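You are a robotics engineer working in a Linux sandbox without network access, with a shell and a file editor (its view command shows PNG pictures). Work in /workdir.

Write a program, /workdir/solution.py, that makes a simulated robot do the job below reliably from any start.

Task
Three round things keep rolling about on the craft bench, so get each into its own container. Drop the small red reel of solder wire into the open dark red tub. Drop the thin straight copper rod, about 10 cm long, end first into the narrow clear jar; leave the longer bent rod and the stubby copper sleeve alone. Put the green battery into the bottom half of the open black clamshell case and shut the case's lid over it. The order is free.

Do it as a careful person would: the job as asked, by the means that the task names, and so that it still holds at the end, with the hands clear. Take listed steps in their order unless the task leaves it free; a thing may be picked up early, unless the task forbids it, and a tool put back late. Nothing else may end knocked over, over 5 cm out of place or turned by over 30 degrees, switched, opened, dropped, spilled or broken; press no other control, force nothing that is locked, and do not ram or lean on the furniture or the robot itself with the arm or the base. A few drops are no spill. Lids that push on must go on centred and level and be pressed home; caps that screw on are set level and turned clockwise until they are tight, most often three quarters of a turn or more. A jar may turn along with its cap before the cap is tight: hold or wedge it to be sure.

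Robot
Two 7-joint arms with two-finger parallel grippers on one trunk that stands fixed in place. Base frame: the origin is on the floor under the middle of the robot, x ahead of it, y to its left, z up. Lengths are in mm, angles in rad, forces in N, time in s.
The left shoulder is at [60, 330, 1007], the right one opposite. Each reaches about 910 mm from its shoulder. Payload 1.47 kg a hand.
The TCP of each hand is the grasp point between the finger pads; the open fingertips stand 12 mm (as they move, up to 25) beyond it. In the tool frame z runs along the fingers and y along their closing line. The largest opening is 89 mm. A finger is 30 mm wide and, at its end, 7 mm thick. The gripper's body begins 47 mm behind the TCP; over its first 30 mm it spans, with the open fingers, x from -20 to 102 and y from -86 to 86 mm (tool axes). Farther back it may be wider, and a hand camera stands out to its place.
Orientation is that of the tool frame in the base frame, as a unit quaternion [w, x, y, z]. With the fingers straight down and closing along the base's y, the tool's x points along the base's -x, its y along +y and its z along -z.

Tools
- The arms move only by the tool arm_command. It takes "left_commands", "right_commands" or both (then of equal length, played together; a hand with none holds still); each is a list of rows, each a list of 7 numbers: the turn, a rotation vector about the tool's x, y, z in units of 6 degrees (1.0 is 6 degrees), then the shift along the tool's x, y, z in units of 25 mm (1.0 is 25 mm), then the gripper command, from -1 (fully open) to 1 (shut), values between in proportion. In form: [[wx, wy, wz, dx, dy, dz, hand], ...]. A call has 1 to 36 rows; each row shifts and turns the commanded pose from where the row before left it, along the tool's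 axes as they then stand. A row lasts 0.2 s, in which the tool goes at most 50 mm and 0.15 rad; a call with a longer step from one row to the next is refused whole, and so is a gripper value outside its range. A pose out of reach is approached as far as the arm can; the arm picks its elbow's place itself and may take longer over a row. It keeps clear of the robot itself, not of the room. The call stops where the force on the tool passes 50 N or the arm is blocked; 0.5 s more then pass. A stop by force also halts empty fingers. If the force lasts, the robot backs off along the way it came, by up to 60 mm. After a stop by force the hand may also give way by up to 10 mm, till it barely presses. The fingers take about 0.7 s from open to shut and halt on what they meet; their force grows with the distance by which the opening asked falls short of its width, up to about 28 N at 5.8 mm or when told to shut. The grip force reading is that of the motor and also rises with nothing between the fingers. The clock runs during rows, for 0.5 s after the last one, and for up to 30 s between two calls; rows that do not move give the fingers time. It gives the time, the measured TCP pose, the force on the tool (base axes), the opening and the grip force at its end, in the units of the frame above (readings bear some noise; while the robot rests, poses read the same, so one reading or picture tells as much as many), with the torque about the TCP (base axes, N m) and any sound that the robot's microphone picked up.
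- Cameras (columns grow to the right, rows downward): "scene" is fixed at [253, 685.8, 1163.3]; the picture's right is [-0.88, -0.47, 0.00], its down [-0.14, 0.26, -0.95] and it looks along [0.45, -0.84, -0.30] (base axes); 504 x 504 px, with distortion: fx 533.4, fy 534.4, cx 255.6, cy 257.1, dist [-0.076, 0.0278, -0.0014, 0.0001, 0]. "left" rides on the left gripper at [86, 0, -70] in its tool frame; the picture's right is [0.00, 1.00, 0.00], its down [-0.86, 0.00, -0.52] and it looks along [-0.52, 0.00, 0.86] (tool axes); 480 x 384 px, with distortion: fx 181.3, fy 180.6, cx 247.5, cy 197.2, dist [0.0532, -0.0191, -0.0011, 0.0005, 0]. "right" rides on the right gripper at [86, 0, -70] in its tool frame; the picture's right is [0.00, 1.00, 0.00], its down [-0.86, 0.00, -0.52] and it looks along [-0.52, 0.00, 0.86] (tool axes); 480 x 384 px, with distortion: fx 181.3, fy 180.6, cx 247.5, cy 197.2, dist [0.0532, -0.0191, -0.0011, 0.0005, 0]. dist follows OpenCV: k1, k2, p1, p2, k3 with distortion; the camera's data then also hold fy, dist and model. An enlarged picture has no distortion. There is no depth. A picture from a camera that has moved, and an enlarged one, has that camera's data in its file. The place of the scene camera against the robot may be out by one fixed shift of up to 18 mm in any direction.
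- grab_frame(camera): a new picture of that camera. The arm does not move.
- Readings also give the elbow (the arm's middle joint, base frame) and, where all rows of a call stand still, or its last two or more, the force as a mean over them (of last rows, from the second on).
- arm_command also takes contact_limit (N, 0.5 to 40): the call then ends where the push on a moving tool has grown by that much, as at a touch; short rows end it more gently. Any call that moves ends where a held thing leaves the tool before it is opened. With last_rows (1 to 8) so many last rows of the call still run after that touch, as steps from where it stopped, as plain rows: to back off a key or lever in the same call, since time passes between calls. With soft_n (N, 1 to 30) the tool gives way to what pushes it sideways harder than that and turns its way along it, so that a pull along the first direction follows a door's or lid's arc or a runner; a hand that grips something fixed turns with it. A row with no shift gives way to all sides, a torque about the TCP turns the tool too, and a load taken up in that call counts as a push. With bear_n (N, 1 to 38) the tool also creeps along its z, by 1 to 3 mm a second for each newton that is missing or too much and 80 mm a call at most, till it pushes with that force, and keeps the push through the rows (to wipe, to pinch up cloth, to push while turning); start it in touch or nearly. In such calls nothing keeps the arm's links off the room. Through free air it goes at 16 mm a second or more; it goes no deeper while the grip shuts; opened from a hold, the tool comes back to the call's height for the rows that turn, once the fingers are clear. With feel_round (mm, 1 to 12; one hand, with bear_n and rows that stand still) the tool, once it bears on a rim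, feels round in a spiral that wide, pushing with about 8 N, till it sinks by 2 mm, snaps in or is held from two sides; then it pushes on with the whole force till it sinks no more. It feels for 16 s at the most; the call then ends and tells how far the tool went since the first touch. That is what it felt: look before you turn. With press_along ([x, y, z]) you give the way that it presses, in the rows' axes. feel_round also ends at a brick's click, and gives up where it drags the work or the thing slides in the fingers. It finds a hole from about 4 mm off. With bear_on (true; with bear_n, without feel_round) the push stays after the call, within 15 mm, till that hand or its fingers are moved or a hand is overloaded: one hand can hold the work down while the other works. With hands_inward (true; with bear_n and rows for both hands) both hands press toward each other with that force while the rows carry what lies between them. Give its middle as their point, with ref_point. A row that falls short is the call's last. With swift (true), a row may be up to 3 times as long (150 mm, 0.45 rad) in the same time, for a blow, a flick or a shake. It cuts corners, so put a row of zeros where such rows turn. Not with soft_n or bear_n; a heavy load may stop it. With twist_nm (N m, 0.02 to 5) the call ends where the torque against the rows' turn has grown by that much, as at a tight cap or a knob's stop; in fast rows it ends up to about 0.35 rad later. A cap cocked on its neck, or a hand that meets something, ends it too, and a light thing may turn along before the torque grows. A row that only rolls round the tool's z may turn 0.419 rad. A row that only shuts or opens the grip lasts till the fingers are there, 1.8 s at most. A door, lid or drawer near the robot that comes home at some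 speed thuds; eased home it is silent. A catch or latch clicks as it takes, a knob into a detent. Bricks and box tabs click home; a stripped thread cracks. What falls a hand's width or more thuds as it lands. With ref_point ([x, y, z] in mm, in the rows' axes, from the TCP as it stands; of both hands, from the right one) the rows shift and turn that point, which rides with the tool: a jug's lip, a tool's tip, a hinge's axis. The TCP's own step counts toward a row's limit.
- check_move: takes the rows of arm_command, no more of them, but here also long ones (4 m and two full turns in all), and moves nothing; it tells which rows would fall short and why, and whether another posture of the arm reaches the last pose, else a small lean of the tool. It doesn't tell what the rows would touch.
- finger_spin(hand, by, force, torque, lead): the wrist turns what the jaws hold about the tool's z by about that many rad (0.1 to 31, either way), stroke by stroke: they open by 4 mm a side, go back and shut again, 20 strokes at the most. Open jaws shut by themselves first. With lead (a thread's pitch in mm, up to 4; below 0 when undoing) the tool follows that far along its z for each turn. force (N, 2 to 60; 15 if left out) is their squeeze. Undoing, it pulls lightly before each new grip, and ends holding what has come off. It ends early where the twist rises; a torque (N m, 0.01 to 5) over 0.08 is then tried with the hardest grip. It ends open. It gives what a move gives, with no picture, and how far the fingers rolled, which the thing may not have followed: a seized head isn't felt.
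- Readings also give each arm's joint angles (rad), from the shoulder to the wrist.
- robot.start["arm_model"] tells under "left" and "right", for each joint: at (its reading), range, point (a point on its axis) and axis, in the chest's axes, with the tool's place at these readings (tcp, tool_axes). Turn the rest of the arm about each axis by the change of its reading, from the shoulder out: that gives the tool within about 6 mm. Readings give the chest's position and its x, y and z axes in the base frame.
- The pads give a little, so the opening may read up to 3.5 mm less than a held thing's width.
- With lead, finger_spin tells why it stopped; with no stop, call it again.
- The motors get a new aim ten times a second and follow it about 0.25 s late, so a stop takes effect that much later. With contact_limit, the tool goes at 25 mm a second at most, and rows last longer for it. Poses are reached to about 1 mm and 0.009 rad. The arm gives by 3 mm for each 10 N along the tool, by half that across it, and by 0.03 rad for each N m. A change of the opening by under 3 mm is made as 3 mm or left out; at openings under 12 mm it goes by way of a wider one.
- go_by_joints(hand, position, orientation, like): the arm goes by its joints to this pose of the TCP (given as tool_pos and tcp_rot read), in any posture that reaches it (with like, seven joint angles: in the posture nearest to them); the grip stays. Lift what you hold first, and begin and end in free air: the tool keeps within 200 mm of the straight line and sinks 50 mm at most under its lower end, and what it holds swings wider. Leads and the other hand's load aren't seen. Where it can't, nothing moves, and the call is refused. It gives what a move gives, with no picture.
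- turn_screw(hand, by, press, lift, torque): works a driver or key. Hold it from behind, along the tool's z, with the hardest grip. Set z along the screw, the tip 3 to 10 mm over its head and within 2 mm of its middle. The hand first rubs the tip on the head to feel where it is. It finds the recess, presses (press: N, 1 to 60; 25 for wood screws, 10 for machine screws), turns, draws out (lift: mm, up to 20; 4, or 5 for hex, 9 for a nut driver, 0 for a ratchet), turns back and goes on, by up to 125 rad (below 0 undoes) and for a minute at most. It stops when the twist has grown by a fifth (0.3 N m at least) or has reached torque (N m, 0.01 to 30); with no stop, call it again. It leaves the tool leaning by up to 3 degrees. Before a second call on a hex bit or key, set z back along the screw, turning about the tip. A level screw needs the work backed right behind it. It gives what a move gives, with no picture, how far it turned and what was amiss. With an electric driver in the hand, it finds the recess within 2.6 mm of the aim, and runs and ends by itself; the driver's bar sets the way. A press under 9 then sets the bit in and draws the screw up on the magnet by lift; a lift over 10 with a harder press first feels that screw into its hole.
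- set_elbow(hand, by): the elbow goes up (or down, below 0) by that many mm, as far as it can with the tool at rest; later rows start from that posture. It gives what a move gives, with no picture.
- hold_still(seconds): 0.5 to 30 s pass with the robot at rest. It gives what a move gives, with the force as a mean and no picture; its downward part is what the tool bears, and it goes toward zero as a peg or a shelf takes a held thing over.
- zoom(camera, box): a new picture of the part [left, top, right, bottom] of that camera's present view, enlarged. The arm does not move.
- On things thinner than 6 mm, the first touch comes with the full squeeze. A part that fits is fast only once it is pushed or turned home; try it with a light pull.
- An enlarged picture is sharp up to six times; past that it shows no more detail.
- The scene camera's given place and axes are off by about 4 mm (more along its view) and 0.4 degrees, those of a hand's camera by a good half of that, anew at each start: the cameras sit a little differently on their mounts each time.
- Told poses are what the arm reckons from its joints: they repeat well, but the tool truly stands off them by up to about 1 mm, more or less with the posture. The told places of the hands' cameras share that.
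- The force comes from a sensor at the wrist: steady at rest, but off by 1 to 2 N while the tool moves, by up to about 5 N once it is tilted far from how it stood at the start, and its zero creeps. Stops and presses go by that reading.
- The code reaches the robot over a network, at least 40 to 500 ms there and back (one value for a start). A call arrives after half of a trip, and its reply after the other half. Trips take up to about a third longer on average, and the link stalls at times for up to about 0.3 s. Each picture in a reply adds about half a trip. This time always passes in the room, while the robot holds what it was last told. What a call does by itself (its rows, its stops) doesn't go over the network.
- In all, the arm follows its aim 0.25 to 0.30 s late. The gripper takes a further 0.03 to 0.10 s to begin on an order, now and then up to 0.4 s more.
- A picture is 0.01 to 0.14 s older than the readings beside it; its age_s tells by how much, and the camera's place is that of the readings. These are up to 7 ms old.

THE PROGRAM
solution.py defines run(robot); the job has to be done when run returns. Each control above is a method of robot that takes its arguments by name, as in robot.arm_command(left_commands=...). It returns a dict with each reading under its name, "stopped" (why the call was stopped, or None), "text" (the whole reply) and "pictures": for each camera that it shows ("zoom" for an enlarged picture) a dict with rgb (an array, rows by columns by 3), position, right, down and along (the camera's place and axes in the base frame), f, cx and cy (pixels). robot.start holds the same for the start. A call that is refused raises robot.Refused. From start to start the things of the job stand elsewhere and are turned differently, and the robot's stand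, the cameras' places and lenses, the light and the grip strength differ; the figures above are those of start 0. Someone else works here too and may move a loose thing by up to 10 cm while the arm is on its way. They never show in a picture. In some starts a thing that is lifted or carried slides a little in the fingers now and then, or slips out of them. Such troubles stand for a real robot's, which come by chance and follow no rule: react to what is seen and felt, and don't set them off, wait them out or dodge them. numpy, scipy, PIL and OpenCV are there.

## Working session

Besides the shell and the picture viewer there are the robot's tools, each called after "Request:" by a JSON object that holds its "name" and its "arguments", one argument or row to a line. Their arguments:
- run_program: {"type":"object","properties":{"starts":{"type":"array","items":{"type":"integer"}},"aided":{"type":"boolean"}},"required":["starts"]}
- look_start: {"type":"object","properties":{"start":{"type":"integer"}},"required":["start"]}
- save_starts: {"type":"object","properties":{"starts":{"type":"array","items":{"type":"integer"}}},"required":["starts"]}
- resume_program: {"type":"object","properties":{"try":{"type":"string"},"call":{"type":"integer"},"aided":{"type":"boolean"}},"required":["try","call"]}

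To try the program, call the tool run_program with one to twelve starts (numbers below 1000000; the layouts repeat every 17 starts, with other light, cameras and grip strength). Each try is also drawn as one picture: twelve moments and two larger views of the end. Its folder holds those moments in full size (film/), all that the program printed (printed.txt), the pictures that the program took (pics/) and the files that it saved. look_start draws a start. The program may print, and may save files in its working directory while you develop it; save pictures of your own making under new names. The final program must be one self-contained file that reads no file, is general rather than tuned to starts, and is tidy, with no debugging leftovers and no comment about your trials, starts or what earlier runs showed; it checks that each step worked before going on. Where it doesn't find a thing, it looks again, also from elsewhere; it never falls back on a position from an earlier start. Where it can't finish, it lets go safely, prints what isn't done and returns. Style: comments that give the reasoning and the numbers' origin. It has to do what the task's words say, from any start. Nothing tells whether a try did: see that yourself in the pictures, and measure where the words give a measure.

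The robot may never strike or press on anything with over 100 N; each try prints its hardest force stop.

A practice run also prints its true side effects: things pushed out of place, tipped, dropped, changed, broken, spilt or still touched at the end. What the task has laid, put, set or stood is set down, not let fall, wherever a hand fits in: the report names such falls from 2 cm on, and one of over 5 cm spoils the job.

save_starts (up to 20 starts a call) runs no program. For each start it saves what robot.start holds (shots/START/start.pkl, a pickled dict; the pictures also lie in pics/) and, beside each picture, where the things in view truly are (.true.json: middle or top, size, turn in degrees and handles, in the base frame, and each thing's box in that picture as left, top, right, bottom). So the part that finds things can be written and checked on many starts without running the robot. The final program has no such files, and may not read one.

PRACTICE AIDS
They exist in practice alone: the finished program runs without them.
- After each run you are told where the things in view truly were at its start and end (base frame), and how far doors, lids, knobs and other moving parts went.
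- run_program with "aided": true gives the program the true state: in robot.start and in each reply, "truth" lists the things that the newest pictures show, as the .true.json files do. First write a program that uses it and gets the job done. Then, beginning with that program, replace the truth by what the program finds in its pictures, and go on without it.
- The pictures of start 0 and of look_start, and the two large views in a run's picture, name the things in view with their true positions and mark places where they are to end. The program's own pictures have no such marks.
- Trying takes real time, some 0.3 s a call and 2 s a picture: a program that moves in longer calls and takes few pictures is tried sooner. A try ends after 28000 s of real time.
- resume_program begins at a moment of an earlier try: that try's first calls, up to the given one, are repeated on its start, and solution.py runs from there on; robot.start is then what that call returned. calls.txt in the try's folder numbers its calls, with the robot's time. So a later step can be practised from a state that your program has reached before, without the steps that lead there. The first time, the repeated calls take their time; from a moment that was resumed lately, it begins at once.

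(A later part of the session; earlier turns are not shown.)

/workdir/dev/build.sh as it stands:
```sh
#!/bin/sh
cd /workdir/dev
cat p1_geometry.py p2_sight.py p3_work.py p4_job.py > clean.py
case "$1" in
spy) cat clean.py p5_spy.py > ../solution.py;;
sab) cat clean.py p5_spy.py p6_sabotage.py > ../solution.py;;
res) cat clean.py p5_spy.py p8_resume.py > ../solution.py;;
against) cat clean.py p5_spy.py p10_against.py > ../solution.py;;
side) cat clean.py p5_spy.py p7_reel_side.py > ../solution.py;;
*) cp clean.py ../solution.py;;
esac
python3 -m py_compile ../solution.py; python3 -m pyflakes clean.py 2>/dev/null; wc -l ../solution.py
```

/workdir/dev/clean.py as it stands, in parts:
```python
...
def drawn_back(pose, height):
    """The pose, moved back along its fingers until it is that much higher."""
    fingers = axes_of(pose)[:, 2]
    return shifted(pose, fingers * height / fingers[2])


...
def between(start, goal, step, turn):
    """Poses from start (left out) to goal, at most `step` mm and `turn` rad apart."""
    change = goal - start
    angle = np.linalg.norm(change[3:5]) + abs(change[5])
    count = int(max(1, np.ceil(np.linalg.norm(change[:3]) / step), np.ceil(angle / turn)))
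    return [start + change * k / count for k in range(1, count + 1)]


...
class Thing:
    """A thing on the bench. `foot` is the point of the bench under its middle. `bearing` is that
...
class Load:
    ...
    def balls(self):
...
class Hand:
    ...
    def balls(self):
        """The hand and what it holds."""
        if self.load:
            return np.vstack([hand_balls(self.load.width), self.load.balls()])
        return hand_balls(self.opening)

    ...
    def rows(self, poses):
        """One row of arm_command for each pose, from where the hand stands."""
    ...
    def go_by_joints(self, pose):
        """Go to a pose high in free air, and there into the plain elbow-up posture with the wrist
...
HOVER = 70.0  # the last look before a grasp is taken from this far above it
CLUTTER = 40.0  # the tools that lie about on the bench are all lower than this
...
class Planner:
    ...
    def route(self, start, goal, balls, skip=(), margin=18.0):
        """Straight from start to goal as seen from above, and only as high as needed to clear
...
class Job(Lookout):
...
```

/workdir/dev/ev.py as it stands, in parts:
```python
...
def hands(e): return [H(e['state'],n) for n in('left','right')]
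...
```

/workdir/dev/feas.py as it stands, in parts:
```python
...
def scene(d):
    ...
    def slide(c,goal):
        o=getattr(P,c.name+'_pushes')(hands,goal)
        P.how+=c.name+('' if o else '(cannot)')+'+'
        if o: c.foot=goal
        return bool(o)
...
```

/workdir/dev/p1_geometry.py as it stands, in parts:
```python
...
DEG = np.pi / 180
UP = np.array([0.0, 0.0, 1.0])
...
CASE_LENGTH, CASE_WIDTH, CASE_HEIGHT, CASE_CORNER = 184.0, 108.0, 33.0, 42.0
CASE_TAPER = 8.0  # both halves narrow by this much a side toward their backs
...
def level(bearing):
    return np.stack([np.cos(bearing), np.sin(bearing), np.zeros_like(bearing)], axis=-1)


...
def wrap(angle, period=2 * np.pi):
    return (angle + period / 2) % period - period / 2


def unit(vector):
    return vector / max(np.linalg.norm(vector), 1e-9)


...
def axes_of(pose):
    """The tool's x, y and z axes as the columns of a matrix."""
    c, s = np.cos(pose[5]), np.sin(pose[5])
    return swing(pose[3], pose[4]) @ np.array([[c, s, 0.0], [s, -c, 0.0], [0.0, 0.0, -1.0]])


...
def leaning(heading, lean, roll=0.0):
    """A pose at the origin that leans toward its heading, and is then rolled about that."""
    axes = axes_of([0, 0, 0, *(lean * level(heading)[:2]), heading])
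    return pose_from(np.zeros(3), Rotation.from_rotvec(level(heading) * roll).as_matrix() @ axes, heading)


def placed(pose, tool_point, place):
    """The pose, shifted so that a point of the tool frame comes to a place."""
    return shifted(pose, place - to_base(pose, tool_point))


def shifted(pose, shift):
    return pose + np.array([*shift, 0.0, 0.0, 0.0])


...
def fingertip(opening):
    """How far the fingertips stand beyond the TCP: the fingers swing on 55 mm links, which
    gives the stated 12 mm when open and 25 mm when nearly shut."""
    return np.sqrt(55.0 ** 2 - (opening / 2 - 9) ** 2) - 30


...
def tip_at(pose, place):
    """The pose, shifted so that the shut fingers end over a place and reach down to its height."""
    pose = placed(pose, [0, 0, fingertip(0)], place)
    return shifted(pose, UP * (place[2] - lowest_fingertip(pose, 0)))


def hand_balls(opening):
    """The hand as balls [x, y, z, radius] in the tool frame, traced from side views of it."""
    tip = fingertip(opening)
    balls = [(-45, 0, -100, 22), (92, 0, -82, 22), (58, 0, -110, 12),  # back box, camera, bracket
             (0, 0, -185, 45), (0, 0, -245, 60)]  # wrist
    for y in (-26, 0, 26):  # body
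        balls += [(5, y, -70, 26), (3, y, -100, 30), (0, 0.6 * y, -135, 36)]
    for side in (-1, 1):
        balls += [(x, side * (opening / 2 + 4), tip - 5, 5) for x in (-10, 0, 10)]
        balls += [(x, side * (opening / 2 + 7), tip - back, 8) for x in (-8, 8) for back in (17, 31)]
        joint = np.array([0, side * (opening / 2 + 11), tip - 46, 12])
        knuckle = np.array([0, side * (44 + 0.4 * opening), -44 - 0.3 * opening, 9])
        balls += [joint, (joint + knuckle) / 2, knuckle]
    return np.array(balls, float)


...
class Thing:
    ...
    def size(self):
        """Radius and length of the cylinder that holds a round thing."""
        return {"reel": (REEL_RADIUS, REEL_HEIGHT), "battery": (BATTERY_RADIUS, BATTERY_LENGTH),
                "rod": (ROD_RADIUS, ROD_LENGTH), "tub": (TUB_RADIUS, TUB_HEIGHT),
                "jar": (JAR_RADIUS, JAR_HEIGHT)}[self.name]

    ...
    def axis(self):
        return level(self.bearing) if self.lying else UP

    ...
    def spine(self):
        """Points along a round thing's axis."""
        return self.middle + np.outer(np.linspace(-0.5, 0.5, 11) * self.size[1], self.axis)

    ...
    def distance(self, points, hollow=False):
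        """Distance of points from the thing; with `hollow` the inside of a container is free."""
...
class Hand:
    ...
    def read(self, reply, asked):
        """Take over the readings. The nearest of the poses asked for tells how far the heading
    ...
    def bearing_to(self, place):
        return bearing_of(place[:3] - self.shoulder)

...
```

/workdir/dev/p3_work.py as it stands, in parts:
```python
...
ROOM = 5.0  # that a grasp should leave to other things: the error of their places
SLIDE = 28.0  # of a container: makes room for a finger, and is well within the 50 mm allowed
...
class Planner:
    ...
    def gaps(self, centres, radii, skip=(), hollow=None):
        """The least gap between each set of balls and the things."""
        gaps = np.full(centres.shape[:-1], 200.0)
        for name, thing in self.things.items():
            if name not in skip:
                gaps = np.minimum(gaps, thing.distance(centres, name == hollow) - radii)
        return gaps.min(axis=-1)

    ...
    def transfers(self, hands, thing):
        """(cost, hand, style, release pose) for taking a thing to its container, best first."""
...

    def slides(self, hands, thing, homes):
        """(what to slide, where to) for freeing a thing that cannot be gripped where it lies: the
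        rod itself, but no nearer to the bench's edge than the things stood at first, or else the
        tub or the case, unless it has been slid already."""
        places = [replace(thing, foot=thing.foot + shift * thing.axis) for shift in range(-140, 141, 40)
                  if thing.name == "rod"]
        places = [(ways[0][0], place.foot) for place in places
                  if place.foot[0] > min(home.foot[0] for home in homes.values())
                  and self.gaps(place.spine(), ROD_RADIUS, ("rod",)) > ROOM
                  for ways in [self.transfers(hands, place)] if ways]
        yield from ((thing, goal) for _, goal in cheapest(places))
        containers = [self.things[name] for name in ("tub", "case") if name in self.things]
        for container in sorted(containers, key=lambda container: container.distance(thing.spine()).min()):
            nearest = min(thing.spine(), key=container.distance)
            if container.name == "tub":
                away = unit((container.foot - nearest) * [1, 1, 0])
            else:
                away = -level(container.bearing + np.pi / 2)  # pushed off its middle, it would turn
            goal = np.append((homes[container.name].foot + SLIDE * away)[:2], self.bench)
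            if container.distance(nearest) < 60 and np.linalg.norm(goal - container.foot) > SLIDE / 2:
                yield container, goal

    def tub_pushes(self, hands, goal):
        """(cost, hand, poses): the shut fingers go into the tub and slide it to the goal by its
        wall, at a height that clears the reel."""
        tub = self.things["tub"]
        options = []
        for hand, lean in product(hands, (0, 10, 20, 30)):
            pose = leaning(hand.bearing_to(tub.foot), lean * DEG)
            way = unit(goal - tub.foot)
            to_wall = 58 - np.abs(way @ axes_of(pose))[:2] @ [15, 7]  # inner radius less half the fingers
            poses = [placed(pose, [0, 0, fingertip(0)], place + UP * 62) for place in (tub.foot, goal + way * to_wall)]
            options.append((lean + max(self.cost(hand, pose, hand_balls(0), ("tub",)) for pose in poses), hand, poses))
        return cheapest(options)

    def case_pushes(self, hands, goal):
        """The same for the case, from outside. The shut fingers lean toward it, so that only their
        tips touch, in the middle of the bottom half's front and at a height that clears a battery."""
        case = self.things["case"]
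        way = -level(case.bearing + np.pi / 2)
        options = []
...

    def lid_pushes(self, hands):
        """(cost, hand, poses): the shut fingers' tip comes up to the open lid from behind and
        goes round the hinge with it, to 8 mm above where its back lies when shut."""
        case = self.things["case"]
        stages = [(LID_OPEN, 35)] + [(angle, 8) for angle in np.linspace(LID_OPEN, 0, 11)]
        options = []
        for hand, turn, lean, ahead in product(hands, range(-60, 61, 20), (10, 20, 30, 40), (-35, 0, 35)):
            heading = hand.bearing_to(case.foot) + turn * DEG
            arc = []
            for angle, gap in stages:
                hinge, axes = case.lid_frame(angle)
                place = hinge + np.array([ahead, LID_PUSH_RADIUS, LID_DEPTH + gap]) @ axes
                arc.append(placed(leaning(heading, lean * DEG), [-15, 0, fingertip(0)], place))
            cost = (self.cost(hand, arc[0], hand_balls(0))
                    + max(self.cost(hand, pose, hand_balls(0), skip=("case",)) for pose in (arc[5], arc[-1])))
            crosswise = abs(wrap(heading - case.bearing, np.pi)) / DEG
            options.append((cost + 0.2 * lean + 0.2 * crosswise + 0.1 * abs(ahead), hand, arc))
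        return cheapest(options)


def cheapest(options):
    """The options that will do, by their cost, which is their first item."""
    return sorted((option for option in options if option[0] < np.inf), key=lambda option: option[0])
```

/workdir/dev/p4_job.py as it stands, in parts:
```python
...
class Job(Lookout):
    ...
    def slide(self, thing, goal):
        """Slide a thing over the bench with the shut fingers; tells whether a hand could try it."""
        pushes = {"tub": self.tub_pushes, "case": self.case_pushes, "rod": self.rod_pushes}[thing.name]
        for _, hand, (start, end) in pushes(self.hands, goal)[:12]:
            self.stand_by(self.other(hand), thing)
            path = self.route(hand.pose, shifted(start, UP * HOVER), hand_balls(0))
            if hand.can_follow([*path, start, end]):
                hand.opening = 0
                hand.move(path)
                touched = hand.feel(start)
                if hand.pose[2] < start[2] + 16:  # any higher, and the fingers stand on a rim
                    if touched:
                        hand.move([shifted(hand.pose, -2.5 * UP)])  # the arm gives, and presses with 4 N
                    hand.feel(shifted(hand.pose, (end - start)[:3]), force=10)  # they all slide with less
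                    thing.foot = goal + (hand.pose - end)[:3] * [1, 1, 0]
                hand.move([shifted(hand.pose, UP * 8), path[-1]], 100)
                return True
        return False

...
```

```bash
cd /workdir; awk '$1>=60' runs/028_start163/notes.txt | grep -v ' loc .*\(tub\|jar\|rod\|<genexpr>\)' | grep -v injar | head -110
```

```text
62  feel transfer left False dz 0.3 tip 727.1 w 0.0 [ 16. -29.  17.]
63    MOVED rechargeable battery [672.0, -62.0, 732.0] -> [687.0, -96.0, 730.0] -162.0 49
72 SABOTAGED
76  loc sightings case  2 560 0.70 next 0.55 [-8  9] -163
76  loc sightings case  2 560 0.90 next 0.61 [-2 -1] 17
78  loc is_inside battery lying 2 92 0.84 next 0.00 [ 1 10] 17
78  loc is_inside battery lying 2 92 0.87 next 0.00 [7 3] 22
78  loc sightings battery lying 2 560 0.82 next 0.00 [4 8] 18
78  loc sightings battery lying 2 560 0.47 next 0.00 [8 6] 20
80  approach battery 0 None
80  approach battery 0 None
85  feel slide left False dz 1.0 tip 744.3 w 0.0 [ 21. -25. -34.]
86    MOVED black clamshell case [746.0, -136.0, 739.0] -> [752.0, -149.0, 739.0] -163.0 0
86  feel slide left False dz 3.7 tip 747.9 w 0.0 [ 21. -25. -34.]
95  loc sightings case  2 560 0.73 next 0.54 [-8  9] -163
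95  loc sightings case  2 560 0.87 next 0.60 [-2  0] 17
97  loc is_inside battery lying 2 92 0.89 next 0.00 [ 2 10] 17
97  loc is_inside battery lying 2 92 0.94 next 0.00 [7 3] 20
97  loc sightings battery lying 2 560 0.89 next 0.00 [3 7] 16
97  loc sightings battery lying 2 560 0.95 next 0.00 [9 4] 20
99  approach battery 0 None
99  approach battery 0 None
104  feel slide left False dz 0.6 tip 743.8 w 0.0 [ 20. -26. -65.]
105    MOVED black clamshell case [752.0, -149.0, 739.0] -> [754.0, -152.0, 739.0] -164.0 0
105  feel slide left False dz 1.5 tip 745.3 w 0.0 [ 21. -26. -65.]
114  loc sightings case  2 560 0.72 next 0.55 [-7 10] -163
114  loc sightings case  2 560 0.87 next 0.58 [-3 -1] 16
116  loc is_inside battery lying 2 92 0.89 next 0.00 [ 2 10] 16
116  loc is_inside battery lying 2 92 0.94 next 0.00 [7 2] 18
116  loc sightings battery lying 2 560 0.89 next 0.00 [3 7] 17
116  loc sightings battery lying 2 560 0.95 next 0.00 [9 3] 18
118  approach battery 0 None
118  approach battery 0 None
121  cannot approach right [636. 105. 757.] [ 21. -14.  21.]
122  cannot approach right [636. 105. 757.] [ 21. -14.  21.]
124  approach battery 566 ('right', [0, 15, -20], 24, -18)
125  loc has_moved battery lying 1 9 0.93 next 0.00 [5 3] 17
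125  loc has_moved battery lying 1 130 0.93 next 0.00 [5 3] 17
127    MOVED black clamshell case [754.0, -152.0, 739.0] -> [755.0, -155.0, 739.0] -162.0 0
127  feel pick_up right True dz 20.4 tip 727.5 w 38.1 [ 21. -14.  20.]
130    MOVED rechargeable battery [688.0, -96.0, 730.0] -> [691.0, -106.0, 730.0] -160.0 23
131 SETBACK the fingers missed the battery
139  loc sightings case  2 560 0.72 next 0.58 [-7 10] -162
139  loc sightings case  2 560 0.84 next 0.59 [-3  0] 18
141  loc is_inside battery lying 2 92 0.95 next 0.00 [ 0 10] 18
141  loc is_inside battery lying 2 92 0.96 next 0.00 [6 2] 22
141  loc sightings battery lying 2 560 0.96 next 0.00 [2 6] 19
141  loc sightings battery lying 2 560 0.88 next 0.00 [8 4] 23
143  approach battery 0 None
143  approach battery 0 None
146  cannot approach right [602.  93. 757.] [ 21. -13.  22.]
147  cannot approach right [603.  95. 757.] [ 19. -16.  15.]
148  cannot approach right [603.  98. 757.] [ 17. -18.   7.]
149  cannot approach right [636. 105. 757.] [ 21. -13.  22.]
150  cannot approach right [628. 102. 757.] [ 21. -13.  22.]
151  cannot approach right [619.  99. 757.] [ 21. -13.  22.]
152  cannot approach right [620.  99. 757.] [ 19. -16.  15.]
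156  approach battery 195 ('left', [0, 15, -20], 13, -18)
157  loc has_moved battery lying 1 9 0.93 next 0.00 [2 2] 20
157  loc has_moved battery lying 1 130 0.93 next 0.00 [2 2] 20
159  feel pick_up left True dz 34.1 tip 741.3 w 26.6 [ 21. -13.  23.]
160 SETBACK the fingers missed the battery
168  loc sightings case  2 560 0.69 next 0.59 [-8  7] -164
168  loc sightings case  2 560 0.84 next 0.54 [-2  0] 19
170  loc is_inside battery lying 2 92 0.96 next 0.00 [ 0 10] 18
170  loc is_inside battery lying 2 92 0.96 next 0.00 [6 2] 21
170  loc sightings battery lying 2 560 0.96 next 0.00 [2 7] 18
170  loc sightings battery lying 2 560 0.97 next 0.00 [8 3] 21
176  approach rod 48 ('left', [0, 17, 0], 24, -37)
179  feel pick_up left True dz 17.8 tip 725.0 w 30.0 [17. -0. -0.]
183 SETBACK the left hand fell short
195  loc sightings case  2 560 0.69 next 0.55 [-8  7] -164
195  loc sightings case  2 560 0.84 next 0.58 [-3  0] 19
197  loc is_inside battery lying 2 92 0.96 next 0.00 [ 1 10] 18
197  loc is_inside battery lying 2 92 0.96 next 0.00 [6 2] 21
197  loc sightings battery lying 2 560 0.96 next 0.00 [3 6] 18
197  loc sightings battery lying 2 560 0.97 next 0.00 [8 3] 20
203  approach rod 64 ('left', [0, 17, 0], 24, -37)
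206  feel pick_up left True dz 18.2 tip 725.2 w 30.0 [17. -0. -1.]
212  held 0.92 tip change [ 1. -0.  2.] angle 18 err [-2. -0.  0.] (-155.0, 91)
213  feel insert_rod left False dz -0.4 tip 878.6 w 5.9 [  72.  -10. -188.]
214  feel insert_rod left False dz -0.1 tip 858.8 w 5.9 [  72.  -10. -188.]
215  held 0.80 tip change [-0.  0.  0.] angle 21 err [-4. -0. -0.] (-157.0, 92)
216  feel insert_rod left False dz 0.4 tip 819.6 w 5.9 [  73.  -10. -188.]
217    MOVED short copper rod [801.0, 21.0, 807.0] -> [792.0, 22.0, 779.0] 175.0 100
226  loc sightings case  2 560 0.71 next 0.57 [-6  9] -162
226  loc sightings case  2 560 0.84 next 0.52 [-2  0] 19
228  loc is_inside battery lying 2 92 0.95 next 0.00 [1 9] 18
228  loc is_inside battery lying 2 92 0.96 next 0.00 [6 2] 21
228  loc sightings battery lying 2 560 0.96 next 0.00 [2 6] 18
228  loc sightings battery lying 2 560 0.97 next 0.00 [8 3] 21
230  approach battery 0 None
230  approach battery 0 None
233  cannot approach right [636. 106. 757.] [ 21. -13.  24.]
234  cannot approach right [636. 106. 757.] [ 21. -13.  24.]
235  cannot approach right [628. 102. 757.] [ 21. -13.  24.]
236  cannot approach right [628. 102. 757.] [ 21. -13.  24.]
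237  cannot approach right [629. 101. 757.] [ 19. -16.  16.]
238  cannot approach right [629. 101. 757.] [ 19. -16.  16.]
239  cannot approach right [602.  92. 757.] [ 21. -13.  24.]
240  cannot approach right [619.  99. 757.] [ 21. -13.  24.]
241  cannot approach right [602.  95. 757.] [ 19. -16.  16.]
242  cannot approach right [638. 103. 757.] [ 19. -16.  16.]
245  cannot approach left [636. 106. 757.] [ 21. -13.  24.]
246  cannot approach right [638. 103. 757.] [ 19. -16.  16.]
247  cannot approach left [636. 106. 757.] [ 21. -13.  24.]
248  cannot approach right [620.  99. 757.] [ 19. -16.  16.]
250  approach battery 345 ('right', [0, 30, -20], 24, 18)
251  loc has_moved battery lying 1 9 0.91 next 0.00 [6 3] 20
251  loc has_moved battery lying 1 130 0.91 next 0.00 [6 3] 20
```

```bash
cd /workdir/dev; python3 - <<'EOF'
def sub(path, old, new):
    s=open(path).read(); assert s.count(old)==1,(path,old,s.count(old)); open(path,'w').write(s.replace(old,new))
s=open('p3_work.py').read()
a=s.index('    def slides('); b=s.index('    def lid_pushes(')
s=s[:a]+'''    def slides(self, hands, thing, homes):
        """(what to slide, where to) for freeing a thing that cannot be gripped where it lies: the
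        rod or the battery itself, but no nearer to the bench's edge than the things stood at first,
        or else the tub or the case, unless it has been slid already."""
        places = [replace(thing, foot=thing.foot + shift * thing.axis) for shift in range(-140, 141, 40)
                  if thing.name != "reel"]
        places = [(ways[0][0], place.foot) for place in places
                  if place.foot[0] > min(home.foot[0] for home in homes.values())
                  and self.gaps(place.spine(), thing.size[0], (thing.name,)) > ROOM
                  for ways in [self.transfers(hands, place)] if ways]
        yield from ((thing, goal) for _, goal in cheapest(places))
        containers = [self.things[name] for name in ("tub", "case") if name in self.things]
        for container in sorted(containers, key=lambda container: container.distance(thing.spine()).min()):
            nearest = min(thing.spine(), key=container.distance)
            if container.name == "tub":
                away = unit((container.foot - nearest) * [1, 1, 0])
            else:
                away = -level(container.bearing + np.pi / 2)  # pushed off its middle, it would turn
            goal = np.append((homes[container.name].foot + SLIDE * away)[:2], self.bench)
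            if container.distance(nearest) < 60 and np.linalg.norm(goal - container.foot) > SLIDE / 2:
                yield container, goal

    def tub_strokes(self, hands, tub, goal):
        """(cost, hand, first and last pose): the shut fingers go into the tub and slide it to the
        goal by its wall, at a height that clears the reel."""
        way = unit(goal - tub.foot)
        for hand, lean in product(hands, (0, 10, 20, 30)):
            pose = leaning(hand.bearing_to(tub.foot), lean * DEG)
            to_wall = 58 - half_fingers(pose, way)  # 58 is the inner radius at that height
            poses = [placed(pose, [0, 0, fingertip(0)], place + UP * 62) for place in (tub.foot, goal + way * to_wall)]
            yield lean + max(self.cost(hand, pose, hand_balls(0), ("tub",)) for pose in poses), hand, poses

    def case_strokes(self, hands, case, goal):
        """The same for the case, from outside. The shut fingers lean toward it, so that only their
        tips touch, in the middle of the bottom half's front and at a height that clears a battery."""
        way = -level(case.bearing + np.pi / 2)
        for hand, turn, toward, outward in product(hands, range(-90, 91, 30), (15, 25, 35), (0, 20, 40)):
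            heading = hand.bearing_to(case.foot)
            lean = (toward * way + outward * level(heading)) * DEG
            pose = np.array([0, 0, 0, *lean[:2], heading + turn * DEG])
            to_wall = CASE_WIDTH / 2 + half_fingers(pose, way)
            start, end = (tip_at(pose, foot - way * to_wall + UP * 18)
                          for foot in (case.foot - 12 * way, goal + CASE_TAPER * way))
            cost = max(self.cost(hand, start, hand_balls(0)), self.cost(hand, end, hand_balls(0), ("case",)))
            yield cost + 0.2 * (toward + outward) + 0.05 * abs(turn), hand, (start, end)

    def bar_strokes(self, hands, bar, goal):
        """The same for the rod or the battery: the shut fingertips press on it crosswise and draw it
        along its own length, the one way that it does not roll. They aim 10 mm too low, to be sure
        of the touch."""
        radius, length = bar.size
        for hand, side, lean, ahead in product(hands, (-90, 90), range(-45, 46, 15), (-0.35, 0, 0.35)):
            outward = hand.bearing_to(bar.foot)
            pose = np.array([0, 0, 0, *(lean * DEG * bar.axis[:2]), outward + wrap(bar.bearing + side * DEG - outward)])
            poses = [tip_at(pose, foot + ahead * length * bar.axis + UP * 2 * radius) for foot in (bar.foot, goal)]
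            cost = max(self.cost(hand, pose, hand_balls(0), (bar.name,)) for pose in np.linspace(*poses, 5))
            yield cost + 0.3 * abs(lean) + 10 * abs(ahead), hand, [shifted(pose, -10 * UP) for pose in poses]

'''+s[b:]
open('p3_work.py','w').write(s)
sub('p1_geometry.py','''def hand_balls(opening):''','''def half_fingers(pose, way):
    """Half the size of the shut fingers' end, measured along a direction."""
    return np.abs(way @ axes_of(pose))[:2] @ [15, 7]


def hand_balls(opening):''')
sub('p4_job.py','''        pushes = {"tub": self.tub_pushes, "case": self.case_pushes, "rod": self.rod_pushes}[thing.name]
        for _, hand, (start, end) in pushes(self.hands, goal)[:12]:''','''        strokes = {"tub": self.tub_strokes, "case": self.case_strokes}.get(thing.name, self.bar_strokes)
        for _, hand, (start, end) in cheapest(strokes(self.hands, thing, goal))[:12]:''')
sub('feas.py',"o=getattr(P,c.name+'_pushes')(hands,goal)","o=cheapest({'tub':P.tub_strokes,'case':P.case_strokes}.get(c.name,P.bar_strokes)(hands,c,goal))")
EOF
./build.sh against; export OMP_NUM_THREADS=1 OPENBLAS_NUM_THREADS=1; (python3 feas.py battery 30 3 at > /tmp/f1 2>&1 &)
```

```text
1486 ../solution.py
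```

Request:
{"name": "run_program", "arguments": {
  "starts": [163,166,167,168,169,170],
  "aided": true
}}

```text
start 163: the program ran to its end; ended at 407 s after 212 calls; force stops 0; side effects: none; picture: runs/029_start163/film.png
truly, at the start (base frame, mm): solder wire reel middle [609.0, -45.0, 739.0], turned 180.0 degrees; dark red tub middle [740.0, 150.0, 767.0], turned 180.0 degrees; rechargeable battery middle [610.0, 90.0, 732.0], turned 180.0 degrees; shell case top [746.0, -136.0, 727.0], turned -162.0 degrees; short copper rod middle [680.0, 15.0, 728.0], turned 180.0 degrees; clear parts jar middle [800.0, 20.0, 771.0], turned 180.0 degrees; clamshell case lid middle [770.0, -214.0, 809.0], turned to 95.0 degrees (shut 0.0, open 95.0); copper sleeve middle [630.0, -290.0, 729.0], turned 180.0 degrees
truly, at the end (base frame, mm): solder wire reel middle [752.0, 152.0, 743.0], turned -168.0 degrees; dark red tub middle [743.0, 151.0, 767.0], turned -176.0 degrees; rechargeable battery middle [749.0, -160.0, 734.0], turned -126.0 degrees; short copper rod middle [805.0, 22.0, 779.0], turned -118.0 degrees; clear parts jar middle [800.0, 20.0, 771.0], turned 180.0 degrees; clamshell case lid middle [752.0, -156.0, 779.0], turned to -0.0 degrees (shut 0.0, open 95.0); copper sleeve middle [630.0, -290.0, 729.0], turned 180.0 degrees; black clamshell case middle [753.0, -157.0, 739.0], turned -164.0 degrees; pliers middle [698.0, -403.0, 731.0], turned -175.0 degrees; grey bench mat middle [802.0, 253.0, 724.0], turned 180.0 degrees; cross screwdriver middle [670.0, -500.0, 738.0], turned -176.0 degrees; bent copper rod middle [839.0, 293.0, 727.0], turned 176.0 degrees
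truly, parts that move: clamshell case lid turns from 0 (shut) to 95 (open) degrees: 95 at the start, -0 to 95 on the way, -0 at the end
SABOTAGE battery [675. -60.] 23 True 33
   now [683.0, -91.0, 730.0] -162.0 front 62 along -47 call 72
SABOTAGE rod [714. -58.] 18 True 17
Starting over: the left hand fell short

start 166: the program ran to its end; ended at 425 s after 268 calls; force stops 0; side effects: none; picture: runs/029_start166/film.png
truly, at the start (base frame, mm): solder wire reel middle [609.0, 55.0, 739.0], turned 180.0 degrees; dark red tub middle [740.0, 250.0, 767.0], turned 180.0 degrees; rechargeable battery middle [610.0, 190.0, 732.0], turned 180.0 degrees; shell case top [746.0, -36.0, 727.0], turned -162.0 degrees; short copper rod middle [680.0, 115.0, 728.0], turned 180.0 degrees; clear parts jar middle [800.0, 120.0, 771.0], turned 180.0 degrees; clamshell case lid middle [771.0, -114.0, 809.0], turned to 95.0 degrees (shut 0.0, open 95.0); copper sleeve middle [630.0, -190.0, 729.0], turned 180.0 degrees
truly, at the end (base frame, mm): solder wire reel middle [734.0, 249.0, 743.0], turned -134.0 degrees; dark red tub middle [740.0, 250.0, 767.0], turned 180.0 degrees; rechargeable battery middle [752.0, -57.0, 734.0], turned 161.0 degrees; shell case top [759.0, -58.0, 727.0], turned -162.0 degrees; short copper rod middle [802.0, 122.0, 779.0], turned -101.0 degrees; clear parts jar middle [800.0, 120.0, 771.0], turned 180.0 degrees; clamshell case lid middle [759.0, -58.0, 779.0], turned to -0.0 degrees (shut 0.0, open 95.0); copper sleeve middle [630.0, -190.0, 729.0], turned 180.0 degrees; pliers middle [698.0, -303.0, 731.0], turned -175.0 degrees; cross screwdriver middle [670.0, -400.0, 738.0], turned -176.0 degrees;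 black clamshell case middle [759.0, -58.0, 739.0], turned -162.0 degrees; grey bench mat middle [802.0, 353.0, 724.0], turned 180.0 degrees
truly, parts that move: clamshell case lid turns from 0 (shut) to 95 (open) degrees: 95 at the start, -0 to 95 on the way, -0 at the end
   STOPPED 20 stopped in row 2 (left hand): the held thing left the tool; the commanded pose is now the measured one
Starting over: the reel slipped out of the fingers
SABOTAGE battery [686.  48.] 20 True 29
   now [693.0, 13.0, 730.0] -162.0 front 63 along -36 call 92
SABOTAGE rod [671.  28.] 12 True 23
   now [678.0, -8.0, 726.0] -169.0 front 71 along -57 call 203

start 167: the program ran to its end; ended at 647 s after 501 calls; force stops 1, the hardest at 50 N; side effects: none; picture: runs/029_start167/film.png
truly, at the start (base frame, mm): solder wire reel middle [659.0, 5.0, 739.0], turned 180.0 degrees; dark red tub middle [790.0, 200.0, 767.0], turned 180.0 degrees; rechargeable battery middle [660.0, 140.0, 732.0], turned 180.0 degrees; shell case top [796.0, -86.0, 727.0], turned -162.0 degrees; short copper rod middle [730.0, 65.0, 728.0], turned 180.0 degrees; clear parts jar middle [850.0, 70.0, 771.0], turned 180.0 degrees; clamshell case lid middle [821.0, -164.0, 809.0], turned to 95.0 degrees (shut 0.0, open 95.0); copper sleeve middle [680.0, -240.0, 729.0], turned 180.0 degrees
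truly, at the end (base frame, mm): solder wire reel middle [801.0, 197.0, 743.0], turned -165.0 degrees; dark red tub middle [790.0, 200.0, 767.0], turned -180.0 degrees; rechargeable battery middle [699.0, -90.0, 730.0], turned -156.0 degrees; shell case top [820.0, -118.0, 727.0], turned -152.0 degrees; short copper rod middle [844.0, 73.0, 779.0], turned 161.0 degrees; clear parts jar middle [850.0, 70.0, 771.0], turned 180.0 degrees; clamshell case lid middle [859.0, -189.0, 809.0], turned to 95.0 degrees (shut 0.0, open 95.0); copper sleeve middle [680.0, -240.0, 729.0], turned 180.0 degrees; pliers middle [748.0, -353.0, 731.0], turned -175.0 degrees; black clamshell case middle [820.0, -118.0, 739.0], turned -152.0 degrees; cross screwdriver middle [720.0, -450.0, 738.0], turned -176.0 degrees
truly, parts that move: clamshell case lid turns from 0 (shut) to 95 (open) degrees: 95 at the start, 94.9 to 95 on the way, 95 at the end
SABOTAGE battery [759.   2.] 23 True 22
   now [771.0, -34.0, 730.0] -156.0 front 57 along -8 call 72
Starting over: the fingers missed the battery
Starting over: the fingers missed the battery
SABOTAGE rod [756. -10.] 26 True 15
   STOPPED 165 stopped in row 3 (left hand): the force on the tool passed its limit at 50 N (the readings are from after the stop); the commanded pose is now the measured one
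   now [776.0, -36.0, 727.0] -148.0 front 74 along -5 call 174
Not done: the battery is not in the case.
Not done: the case is not shut.

start 168: the program ran to its end; ended at 424 s after 215 calls; force stops 0; side effects: none; picture: runs/029_start168/film.png
truly, at the start (base frame, mm): solder wire reel middle [659.0, -45.0, 739.0], turned -180.0 degrees; dark red tub middle [790.0, 150.0, 767.0], turned -180.0 degrees; rechargeable battery middle [660.0, 90.0, 732.0], turned -180.0 degrees; shell case top [796.0, -136.0, 727.0], turned -162.0 degrees; short copper rod middle [730.0, 15.0, 728.0], turned -180.0 degrees; clear parts jar middle [850.0, 20.0, 771.0], turned -180.0 degrees; clamshell case lid middle [821.0, -213.0, 809.0], turned to 95.0 degrees (shut 0.0, open 95.0)
truly, at the end (base frame, mm): solder wire reel middle [797.0, 147.0, 743.0], turned -138.0 degrees; dark red tub middle [790.0, 150.0, 767.0], turned 180.0 degrees; rechargeable battery middle [773.0, -176.0, 734.0], turned -168.0 degrees; short copper rod middle [851.0, 19.0, 779.0], turned -46.0 degrees; clear parts jar middle [850.0, 20.0, 771.0], turned -180.0 degrees; clamshell case lid middle [808.0, -158.0, 779.0], turned to -0.0 degrees (shut 0.0, open 95.0); copper sleeve middle [680.0, -290.0, 729.0], turned -180.0 degrees; black clamshell case middle [808.0, -159.0, 739.0], turned -159.0 degrees; pliers middle [748.0, -402.0, 731.0], turned -175.0 degrees; grey bench mat middle [852.0, 253.0, 724.0], turned -180.0 degrees
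truly, parts that move: clamshell case lid turns from 0 (shut) to 95 (open) degrees: 95 at the start, -0 to 95 on the way, -0 at the end
SABOTAGE battery [732. -58.] 17 True 31
   now [742.0, -90.0, 730.0] -156.0 front 60 along -37 call 72
SABOTAGE rod [706. -88.] 22 True 28
Starting over: the left hand fell short
   STOPPED 167 stopped in row 8 (left hand): the held thing left the tool; the commanded pose is now the measured one

start 169: the program ran to its end; ended at 537 s after 322 calls; force stops 0; side effects: none; picture: runs/029_start169/film.png
truly, at the start (base frame, mm): solder wire reel middle [659.0, 55.0, 739.0], turned 180.0 degrees; dark red tub middle [790.0, 250.0, 767.0], turned 180.0 degrees; rechargeable battery middle [660.0, 190.0, 732.0], turned 180.0 degrees; shell case top [796.0, -36.0, 727.0], turned -162.0 degrees; short copper rod middle [730.0, 115.0, 728.0], turned 180.0 degrees; clear parts jar middle [850.0, 120.0, 771.0], turned 180.0 degrees; clamshell case lid middle [821.0, -114.0, 809.0], turned to 95.0 degrees (shut 0.0, open 95.0)
truly, at the end (base frame, mm): solder wire reel middle [796.0, 251.0, 743.0], turned -160.0 degrees; dark red tub middle [790.0, 250.0, 767.0], turned 180.0 degrees; rechargeable battery middle [776.0, -70.0, 734.0], turned 152.0 degrees; short copper rod middle [854.0, 118.0, 779.0], turned 168.0 degrees; clear parts jar middle [850.0, 120.0, 771.0], turned 180.0 degrees; clamshell case lid middle [809.0, -58.0, 779.0], turned to -0.0 degrees (shut 0.0, open 95.0); copper sleeve middle [680.0, -190.0, 729.0], turned 180.0 degrees; pliers middle [748.0, -303.0, 731.0], turned -175.0 degrees; cross screwdriver middle [720.0, -400.0, 738.0], turned -176.0 degrees; black clamshell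 case middle [810.0, -59.0, 739.0], turned -163.0 degrees
truly, parts that move: clamshell case lid turns from 0 (shut) to 95 (open) degrees: 95 at the start, -0 to 95 on the way, -0 at the end
SABOTAGE battery [718.  38.] 13 True 28
   now [730.0, 7.0, 730.0] -160.0 front 62 along -49 call 70
SABOTAGE rod [715.  24.] 16 True 23
   now [727.0, -4.0, 726.0] -153.0 front 75 along -57 call 207
Starting over: the fingers missed the rod

start 170: the program ran to its end; ended at 405 s after 228 calls; force stops 0; side effects: none; picture: runs/029_start170/film.png
truly, at the start (base frame, mm): solder wire reel middle [609.0, -45.0, 739.0], turned 180.0 degrees; dark red tub middle [740.0, 150.0, 767.0], turned 180.0 degrees; rechargeable battery middle [610.0, 90.0, 732.0], turned 180.0 degrees; shell case top [746.0, -136.0, 727.0], turned -162.0 degrees; short copper rod middle [680.0, 15.0, 728.0], turned 180.0 degrees; clear parts jar middle [800.0, 20.0, 771.0], turned 180.0 degrees; clamshell case lid middle [770.0, -214.0, 809.0], turned to 95.0 degrees (shut 0.0, open 95.0); copper sleeve middle [630.0, -290.0, 729.0], turned 180.0 degrees
truly, at the end (base frame, mm): solder wire reel middle [741.0, 148.0, 743.0], turned -130.0 degrees; dark red tub middle [740.0, 149.0, 767.0], turned 179.0 degrees; rechargeable battery middle [751.0, -163.0, 734.0], turned -106.0 degrees; short copper rod middle [800.0, 27.0, 778.0], turned 125.0 degrees; clear parts jar middle [800.0, 20.0, 771.0], turned 180.0 degrees; clamshell case lid middle [752.0, -158.0, 779.0], turned to -0.0 degrees (shut 0.0, open 95.0); copper sleeve middle [630.0, -290.0, 729.0], turned 180.0 degrees; black clamshell case middle [753.0, -158.0, 739.0], turned -162.0 degrees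; pliers middle [698.0, -403.0, 731.0], turned -175.0 degrees; grey bench mat middle [802.0, 253.0, 724.0], turned 180.0 degrees; cross screwdriver middle [670.0, -500.0, 738.0], turned -176.0 degrees; bent copper rod middle [839.0, 293.0, 727.0], turned 176.0 degrees
truly, parts that move: clamshell case lid turns from 0 (shut) to 95 (open) degrees: 95 at the start, -0 to 95 on the way, -0 at the end
SABOTAGE battery [731. -42.] 18 True 25
   now [742.0, -80.0, 730.0] -162.0 front 54 along 14 call 72
SABOTAGE rod [668. -75.] 16 True 24
   STOPPED 185 stopped in row 6 (left hand): the held thing left the tool; the commanded pose is now the measured one
Starting over: the rod slipped out of the fingers
```

```bash
cd /workdir; awk '$1>=72' runs/029_start167/notes.txt | grep -v ' loc .*\(tub\|jar\|rod\|case\|<genexpr>\|is_inside\)' | grep -v injar | awk '{k=$2" "$3" "$4; if ($2=="cannot" && k==p) {n++; next}; if(n) print "   (+" n " more)"; n=0; p=k; print}' | cut -c1-140| head -120; cat /tmp/f1
```

```text
72 SABOTAGED
78  loc sightings battery lying 2 560 0.79 next 0.00 [4 7] 18
78  loc sightings battery lying 2 560 0.18 next 0.00 [2 5] 20
80  approach battery 0 None
80  approach battery 0 None
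85  feel slide left False dz 1.3 tip 744.5 w 0.0 [ 25. -34. -30.]
86    MOVED black clamshell case [796.0, -86.0, 739.0] -> [808.0, -112.0, 739.0] -162.0 0
86  feel slide left False dz 2.1 tip 746.6 w 0.0 [ 25. -34. -30.]
97  loc sightings battery lying 2 560 0.92 next 0.00 [3 5] 24
97  loc sightings battery lying 2 560 0.95 next 0.00 [ 8 -2] 23
103  approach battery 50 ('right', [0, 31, -20], 24, 0)
104  loc has_moved battery lying 1 9 0.89 next 0.00 [ 5 -2] 23
104  loc has_moved battery lying 1 130 0.89 next 0.00 [ 5 -2] 23
106  feel pick_up right True dz 16.8 tip 724.1 w 37.6 [36. -4. 29.]
108    MOVED rechargeable battery [772.0, -36.0, 730.0] -> [775.0, -42.0, 730.0] -156.0 13
109    MOVED rechargeable battery [775.0, -42.0, 730.0] -> [780.0, -53.0, 730.0] -156.0 109
110 SETBACK the fingers missed the battery
120  loc sightings battery lying 2 560 0.90 next 0.00 [4 5] 23
120  loc sightings battery lying 2 560 0.75 next 0.00 [9 0] 28
122  approach battery 0 None
122  approach battery 0 None
126  approach battery 175 ('right', [0, 30, -20], 24, 18)
127  loc has_moved battery lying 1 9 0.92 next 0.00 [ 5 -1] 24
127  loc has_moved battery lying 1 130 0.92 next 0.00 [ 5 -1] 24
129  feel pick_up right True dz 26.7 tip 733.9 w 38.0 [35. -5. 29.]
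131    MOVED black clamshell case [809.0, -111.0, 739.0] -> [812.0, -100.0, 742.0] -155.0 4
132    MOVED black clamshell case [812.0, -100.0, 742.0] -> [812.0, -101.0, 739.0] -155.0 0
133 SETBACK the fingers missed the battery
143  loc sightings battery lying 2 560 0.67 next 0.00 [3 6] 21
143  loc sightings battery lying 2 560 0.45 next 0.00 [9 5] 25
149  approach rod 44 ('left', [0, 17, 0], 24, -37)
152  feel pick_up left True dz 18.4 tip 725.5 w 30.0 [17. -0. -0.]
164  feel transfer left False dz -0.2 tip 726.6 w 0.0 [ 33. -34.  25.]
165    MOVED short copper rod [758.0, -8.0, 728.0] -> [767.0, -22.0, 728.0] -147.0 8
166    MOVED short copper rod [767.0, -22.0, 728.0] -> [776.0, -36.0, 727.0] -148.0 43
174 SABOTAGED
180  loc sightings battery lying 2 560 0.71 next 0.00 [4 6] 22
180  loc sightings battery lying 2 560 0.49 next 0.00 [8 5] 23
182  approach rod 0 None
182  approach rod 0 None
187  feel slide right False dz -0.3 tip 742.9 w 0.0 [26. -8. 17.]
188    MOVED black clamshell case [812.0, -101.0, 739.0] -> [820.0, -117.0, 739.0] -152.0 0
188  feel slide right False dz 0.6 tip 743.5 w 0.0 [26. -8. 17.]
199  loc sightings battery lying 2 560 0.91 next 0.00 [5 6] 23
199  loc sightings battery lying 2 560 0.97 next 0.00 [12  1] 25
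201  approach rod 0 None
205  approach rod 12 ('right', [0, 45, -4], 13, -43)
208    MOVED rechargeable battery [780.0, -53.0, 730.0] -> [783.0, -51.0, 730.0] -156.0 116
208  feel pick_up right True dz 15.3 tip 722.5 w 18.9 [40. 21. 34.]
211 SETBACK None
225  loc sightings battery lying 2 560 0.91 next 0.00 [5 4] 23
225  loc sightings battery lying 2 560 0.97 next 0.00 [12  1] 25
230  cannot approach right [835.  52. 838.] [  55.   49. -138.]
   (+3 more)
237  approach rod 48 ('left', [0, 17, 0], 24, -37)
240  feel pick_up left True dz 20.6 tip 725.1 w 30.0 [14.  9. 32.]
244  cannot carry left [830.  77. 838.] [ 69. -23. 162.]
248  held 0.89 tip change [ 5. -0.  5.] angle 16 err [ 4.  0. -4.] (-142.0, 90)
249  feel insert_rod left False dz 1.1 tip 877.5 w 6.0 [  72.   -4. -184.]
250  feel insert_rod left False dz 0.1 tip 856.6 w 6.0 [  73.   -4. -183.]
251  held 0.82 tip change [4. 0. 3.] angle 17 err [ 5. -0. -8.] (63.0, 90)
252  feel insert_rod left False dz -0.8 tip 815.8 w 6.0 [  73.   -4. -183.]
253    MOVED short copper rod [854.0, 70.0, 802.0] -> [844.0, 73.0, 779.0] 161.0 97
264  loc sightings battery lying 2 560 0.91 next 0.00 [5 4] 24
264  loc sightings battery lying 2 560 0.97 next 0.00 [12  1] 25
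266  approach battery 0 None
266  approach battery 0 None
269  cannot slide right [ 653. -113.  751.] [ 27.  13. -65.]
   (+6 more)
278  feel slide right True dz 8.1 tip 734.5 w 0.0 [ 41.  19. 115.]
280    MOVED rechargeable battery [784.0, -51.0, 730.0] -> [658.0, -110.0, 730.0] -156.0 116
280  feel slide right False dz 1.2 tip 735.7 w 0.0 [ 42.  19. 115.]
291  loc sightings battery lying 2 560 0.97 next 0.00 [4 4] 24
291  loc sightings battery lying 2 560 0.98 next 0.00 [10  1] 26
294  cannot approach right [ 787. -138.  760.] [24. -2. -4.]
   (+15 more)
309  approach battery 200 None
310  cannot approach right [652. 132. 752.] [13.  7. 26.]
   (+15 more)
325  approach battery 662 None
328  cannot slide right [ 681. -100.  751.] [  0.   0. -64.]
   (+9 more)
340  feel slide right True dz 9.2 tip 735.7 w 0.0 [ 14.   7. 116.]
342    MOVED rechargeable battery [657.0, -110.0, 730.0] -> [672.0, -104.0, 730.0] -156.0 116
342  feel slide right False dz -0.2 tip 735.4 w 0.0 [ 13.   7. 116.]
353  loc sightings battery lying 2 560 0.97 next 0.00 [3 4] 24
353  loc sightings battery lying 2 560 0.98 next 0.00 [9 0] 26
356  cannot approach right [ 818. -127.  760.] [31. -3. -5.]
   (+15 more)
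371  approach battery 178 None
372  cannot approach right [652. 132. 752.] [13.  7. 26.]
   (+15 more)
387  approach battery 618 None
390  cannot slide right [696. -93. 751.] [  0.   0. -64.]
   (+20 more)
413  feel slide right True dz 8.9 tip 735.4 w 0.0 [ 27.  13. 116.]
415    MOVED rechargeable battery [672.0, -104.0, 730.0] -> [686.0, -97.0, 730.0] -156.0 113
415  feel slide right True dz 0.2 tip 735.5 w 0.0 [ 27.  13. 116.]
426  loc sightings battery lying 2 560 0.97 next 0.00 [3 3] 23
426  loc sightings battery lying 2 560 0.98 next 0.00 [9 0] 25
429  cannot approach right [ 819. -127.  760.] [31. -3. -5.]
   (+15 more)
444  approach battery 178 None
445  cannot approach right [651. 133. 752.] [14.  6. 25.]
   (+15 more)
460  approach battery 592 None
463  cannot slide right [ 674. -103.  751.] [  0.   0. -65.]
   (+22 more)
488  feel slide right True dz 8.8 tip 735.3 w 0.0 [ 27.  13. 115.]
490    MOVED rechargeable battery [686.0, -97.0, 730.0] -> [699.0, -90.0, 730.0] -156.0 115
490  feel slide right True dz -0.1 tip 735.2 w 0.0 [ 27.  13. 115.]
501  loc sightings battery lying 2 560 0.96 next 0.00 [4 4] 23
501  loc sightings battery lying 2 560 0.98 next 0.00 [9 0] 25
battery Counter({'battery(cannot)+case+direct': 13, 'case+direct': 9, 'battery(cannot)+battery(cannot)+case+direct': 3, 'rescue': 3, 'battery+direct': 1, 'battery(cannot)+case+rescue': 1}) of 30
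```

```bash
cd /workdir/dev; cat ../runs/0[12]*/notes.txt | grep ' approach battery' | grep -v None | sed 's/.*(//' | sort | uniq -c | sort -rn | head -20
cat > p9_exp.py <<'EOF'


def run(robot):
    st=dict(robot.hold_still(seconds=0.5)); st['pictures']={h:robot.grab_frame(camera=h)['pictures'][h] for h in('left','right')}
    st['arm_model']={'left':{'point':[[60,330,0]]},'right':{'point':[[60,-330,0]]}}
    robot.start=st; J=Job(robot); J.bench=723.
    print(st['right_joint angles'],st['left_joint angles'])
    f=lambda x,y: np.array([x,y,723.])
    J.things=dict(battery=Thing('battery',f(665,-108),25*DEG,True),tub=Thing('tub',f(790,200)),jar=Thing('jar',f(850,70)),case=Thing('case',f(820,-117),28*DEG))
    thing=J.things['battery']; opts=J.transfers(J.hands,thing)
    print([(round(c),h.name[0]) for c,h,_,_ in opts[:60]])
    for rnd in range(2):
        for name in ('right','left'):
          for _,hand,style,goal in [o for o in opts if o[1].name==name][:9:4]:
            grasp, load = J.grasp(thing, style)
            path = J.route(hand.pose, drawn_back(grasp, HOVER), hand_balls(load.width + style.slack))
            carry = J.route(drawn_back(grasp, CLUTTER), shifted(goal, UP * 43), np.vstack([hand_balls(load.width), load.balls()]), skip=(thing.name,))
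            P=[*path, grasp, *carry, goal]
            poses = [pose for start, goal in zip([hand.pose] + P, P) for pose in between(start, goal, 150, 0.8)]
            print(name,len(path),len(poses),round(style.lean/DEG),round(style.roll/DEG),robot.check_move(**{hand.name+'_commands':hand.rows(poses)})['text'][:330])
        if rnd==0:
            h=J.hands[1]; h.go_by_joints(h.pose); print(robot.hold_still(seconds=0.5)['right_joint angles'])
EOF
cat clean.py p9_exp.py > ../solution.py; python3 - <<'EOF'
import pickle
s=pickle.load(open('/workdir/shots/0/start.pkl','rb')); print(s['arm_model']['right']['range'])
EOF
```

```text
     26 'right', [0, 10, 0], 24, 0)
      5 'left', [0, 31, 0], 24, 0)
      4 'right', [0, 31, 0], 24, 0)
      4 'right', [0, 15, 0], 24, -18)
      4 'left', [0, 45, 20], 13, -18)
      4 'left', [0, 10, 0], 24, 0)
      3 'right', [180, 0, -20], 13, -18)
      3 'left', [0, 38, 0], 24, 0)
      3 'left', [0, 0, 20], 13, 18)
      2 'right', [0, 31, -20], 24, 0)
      2 'right', [0, 30, -20], 24, 18)
      2 'right', [0, 15, 0], 13, -18)
      2 'right', [0, 15, -20], 13, -18)
      2 'right', [0, 10, -20], 24, 0)
      2 'right', [0, 10, -20], 13, 0)
      2 'right', [0, 0, 0], 24, 0)
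      2 'left', [0, 45, 0], 24, -18)
      2 'left', [0, 15, -20], 13, -18)
      1 'right', [180, 45, -20], 13, 0)
      1 'right', [0, 45, 0], 13, -18)
[[-3.05433, 3.05433], [-2.02458, 2.05949], [-3.05433, 3.05433], [-0.05236, 3.15905], [-3.05433, 3.05433], [-1.65806, 3.10669], [-3.05433, 3.05433]]
```

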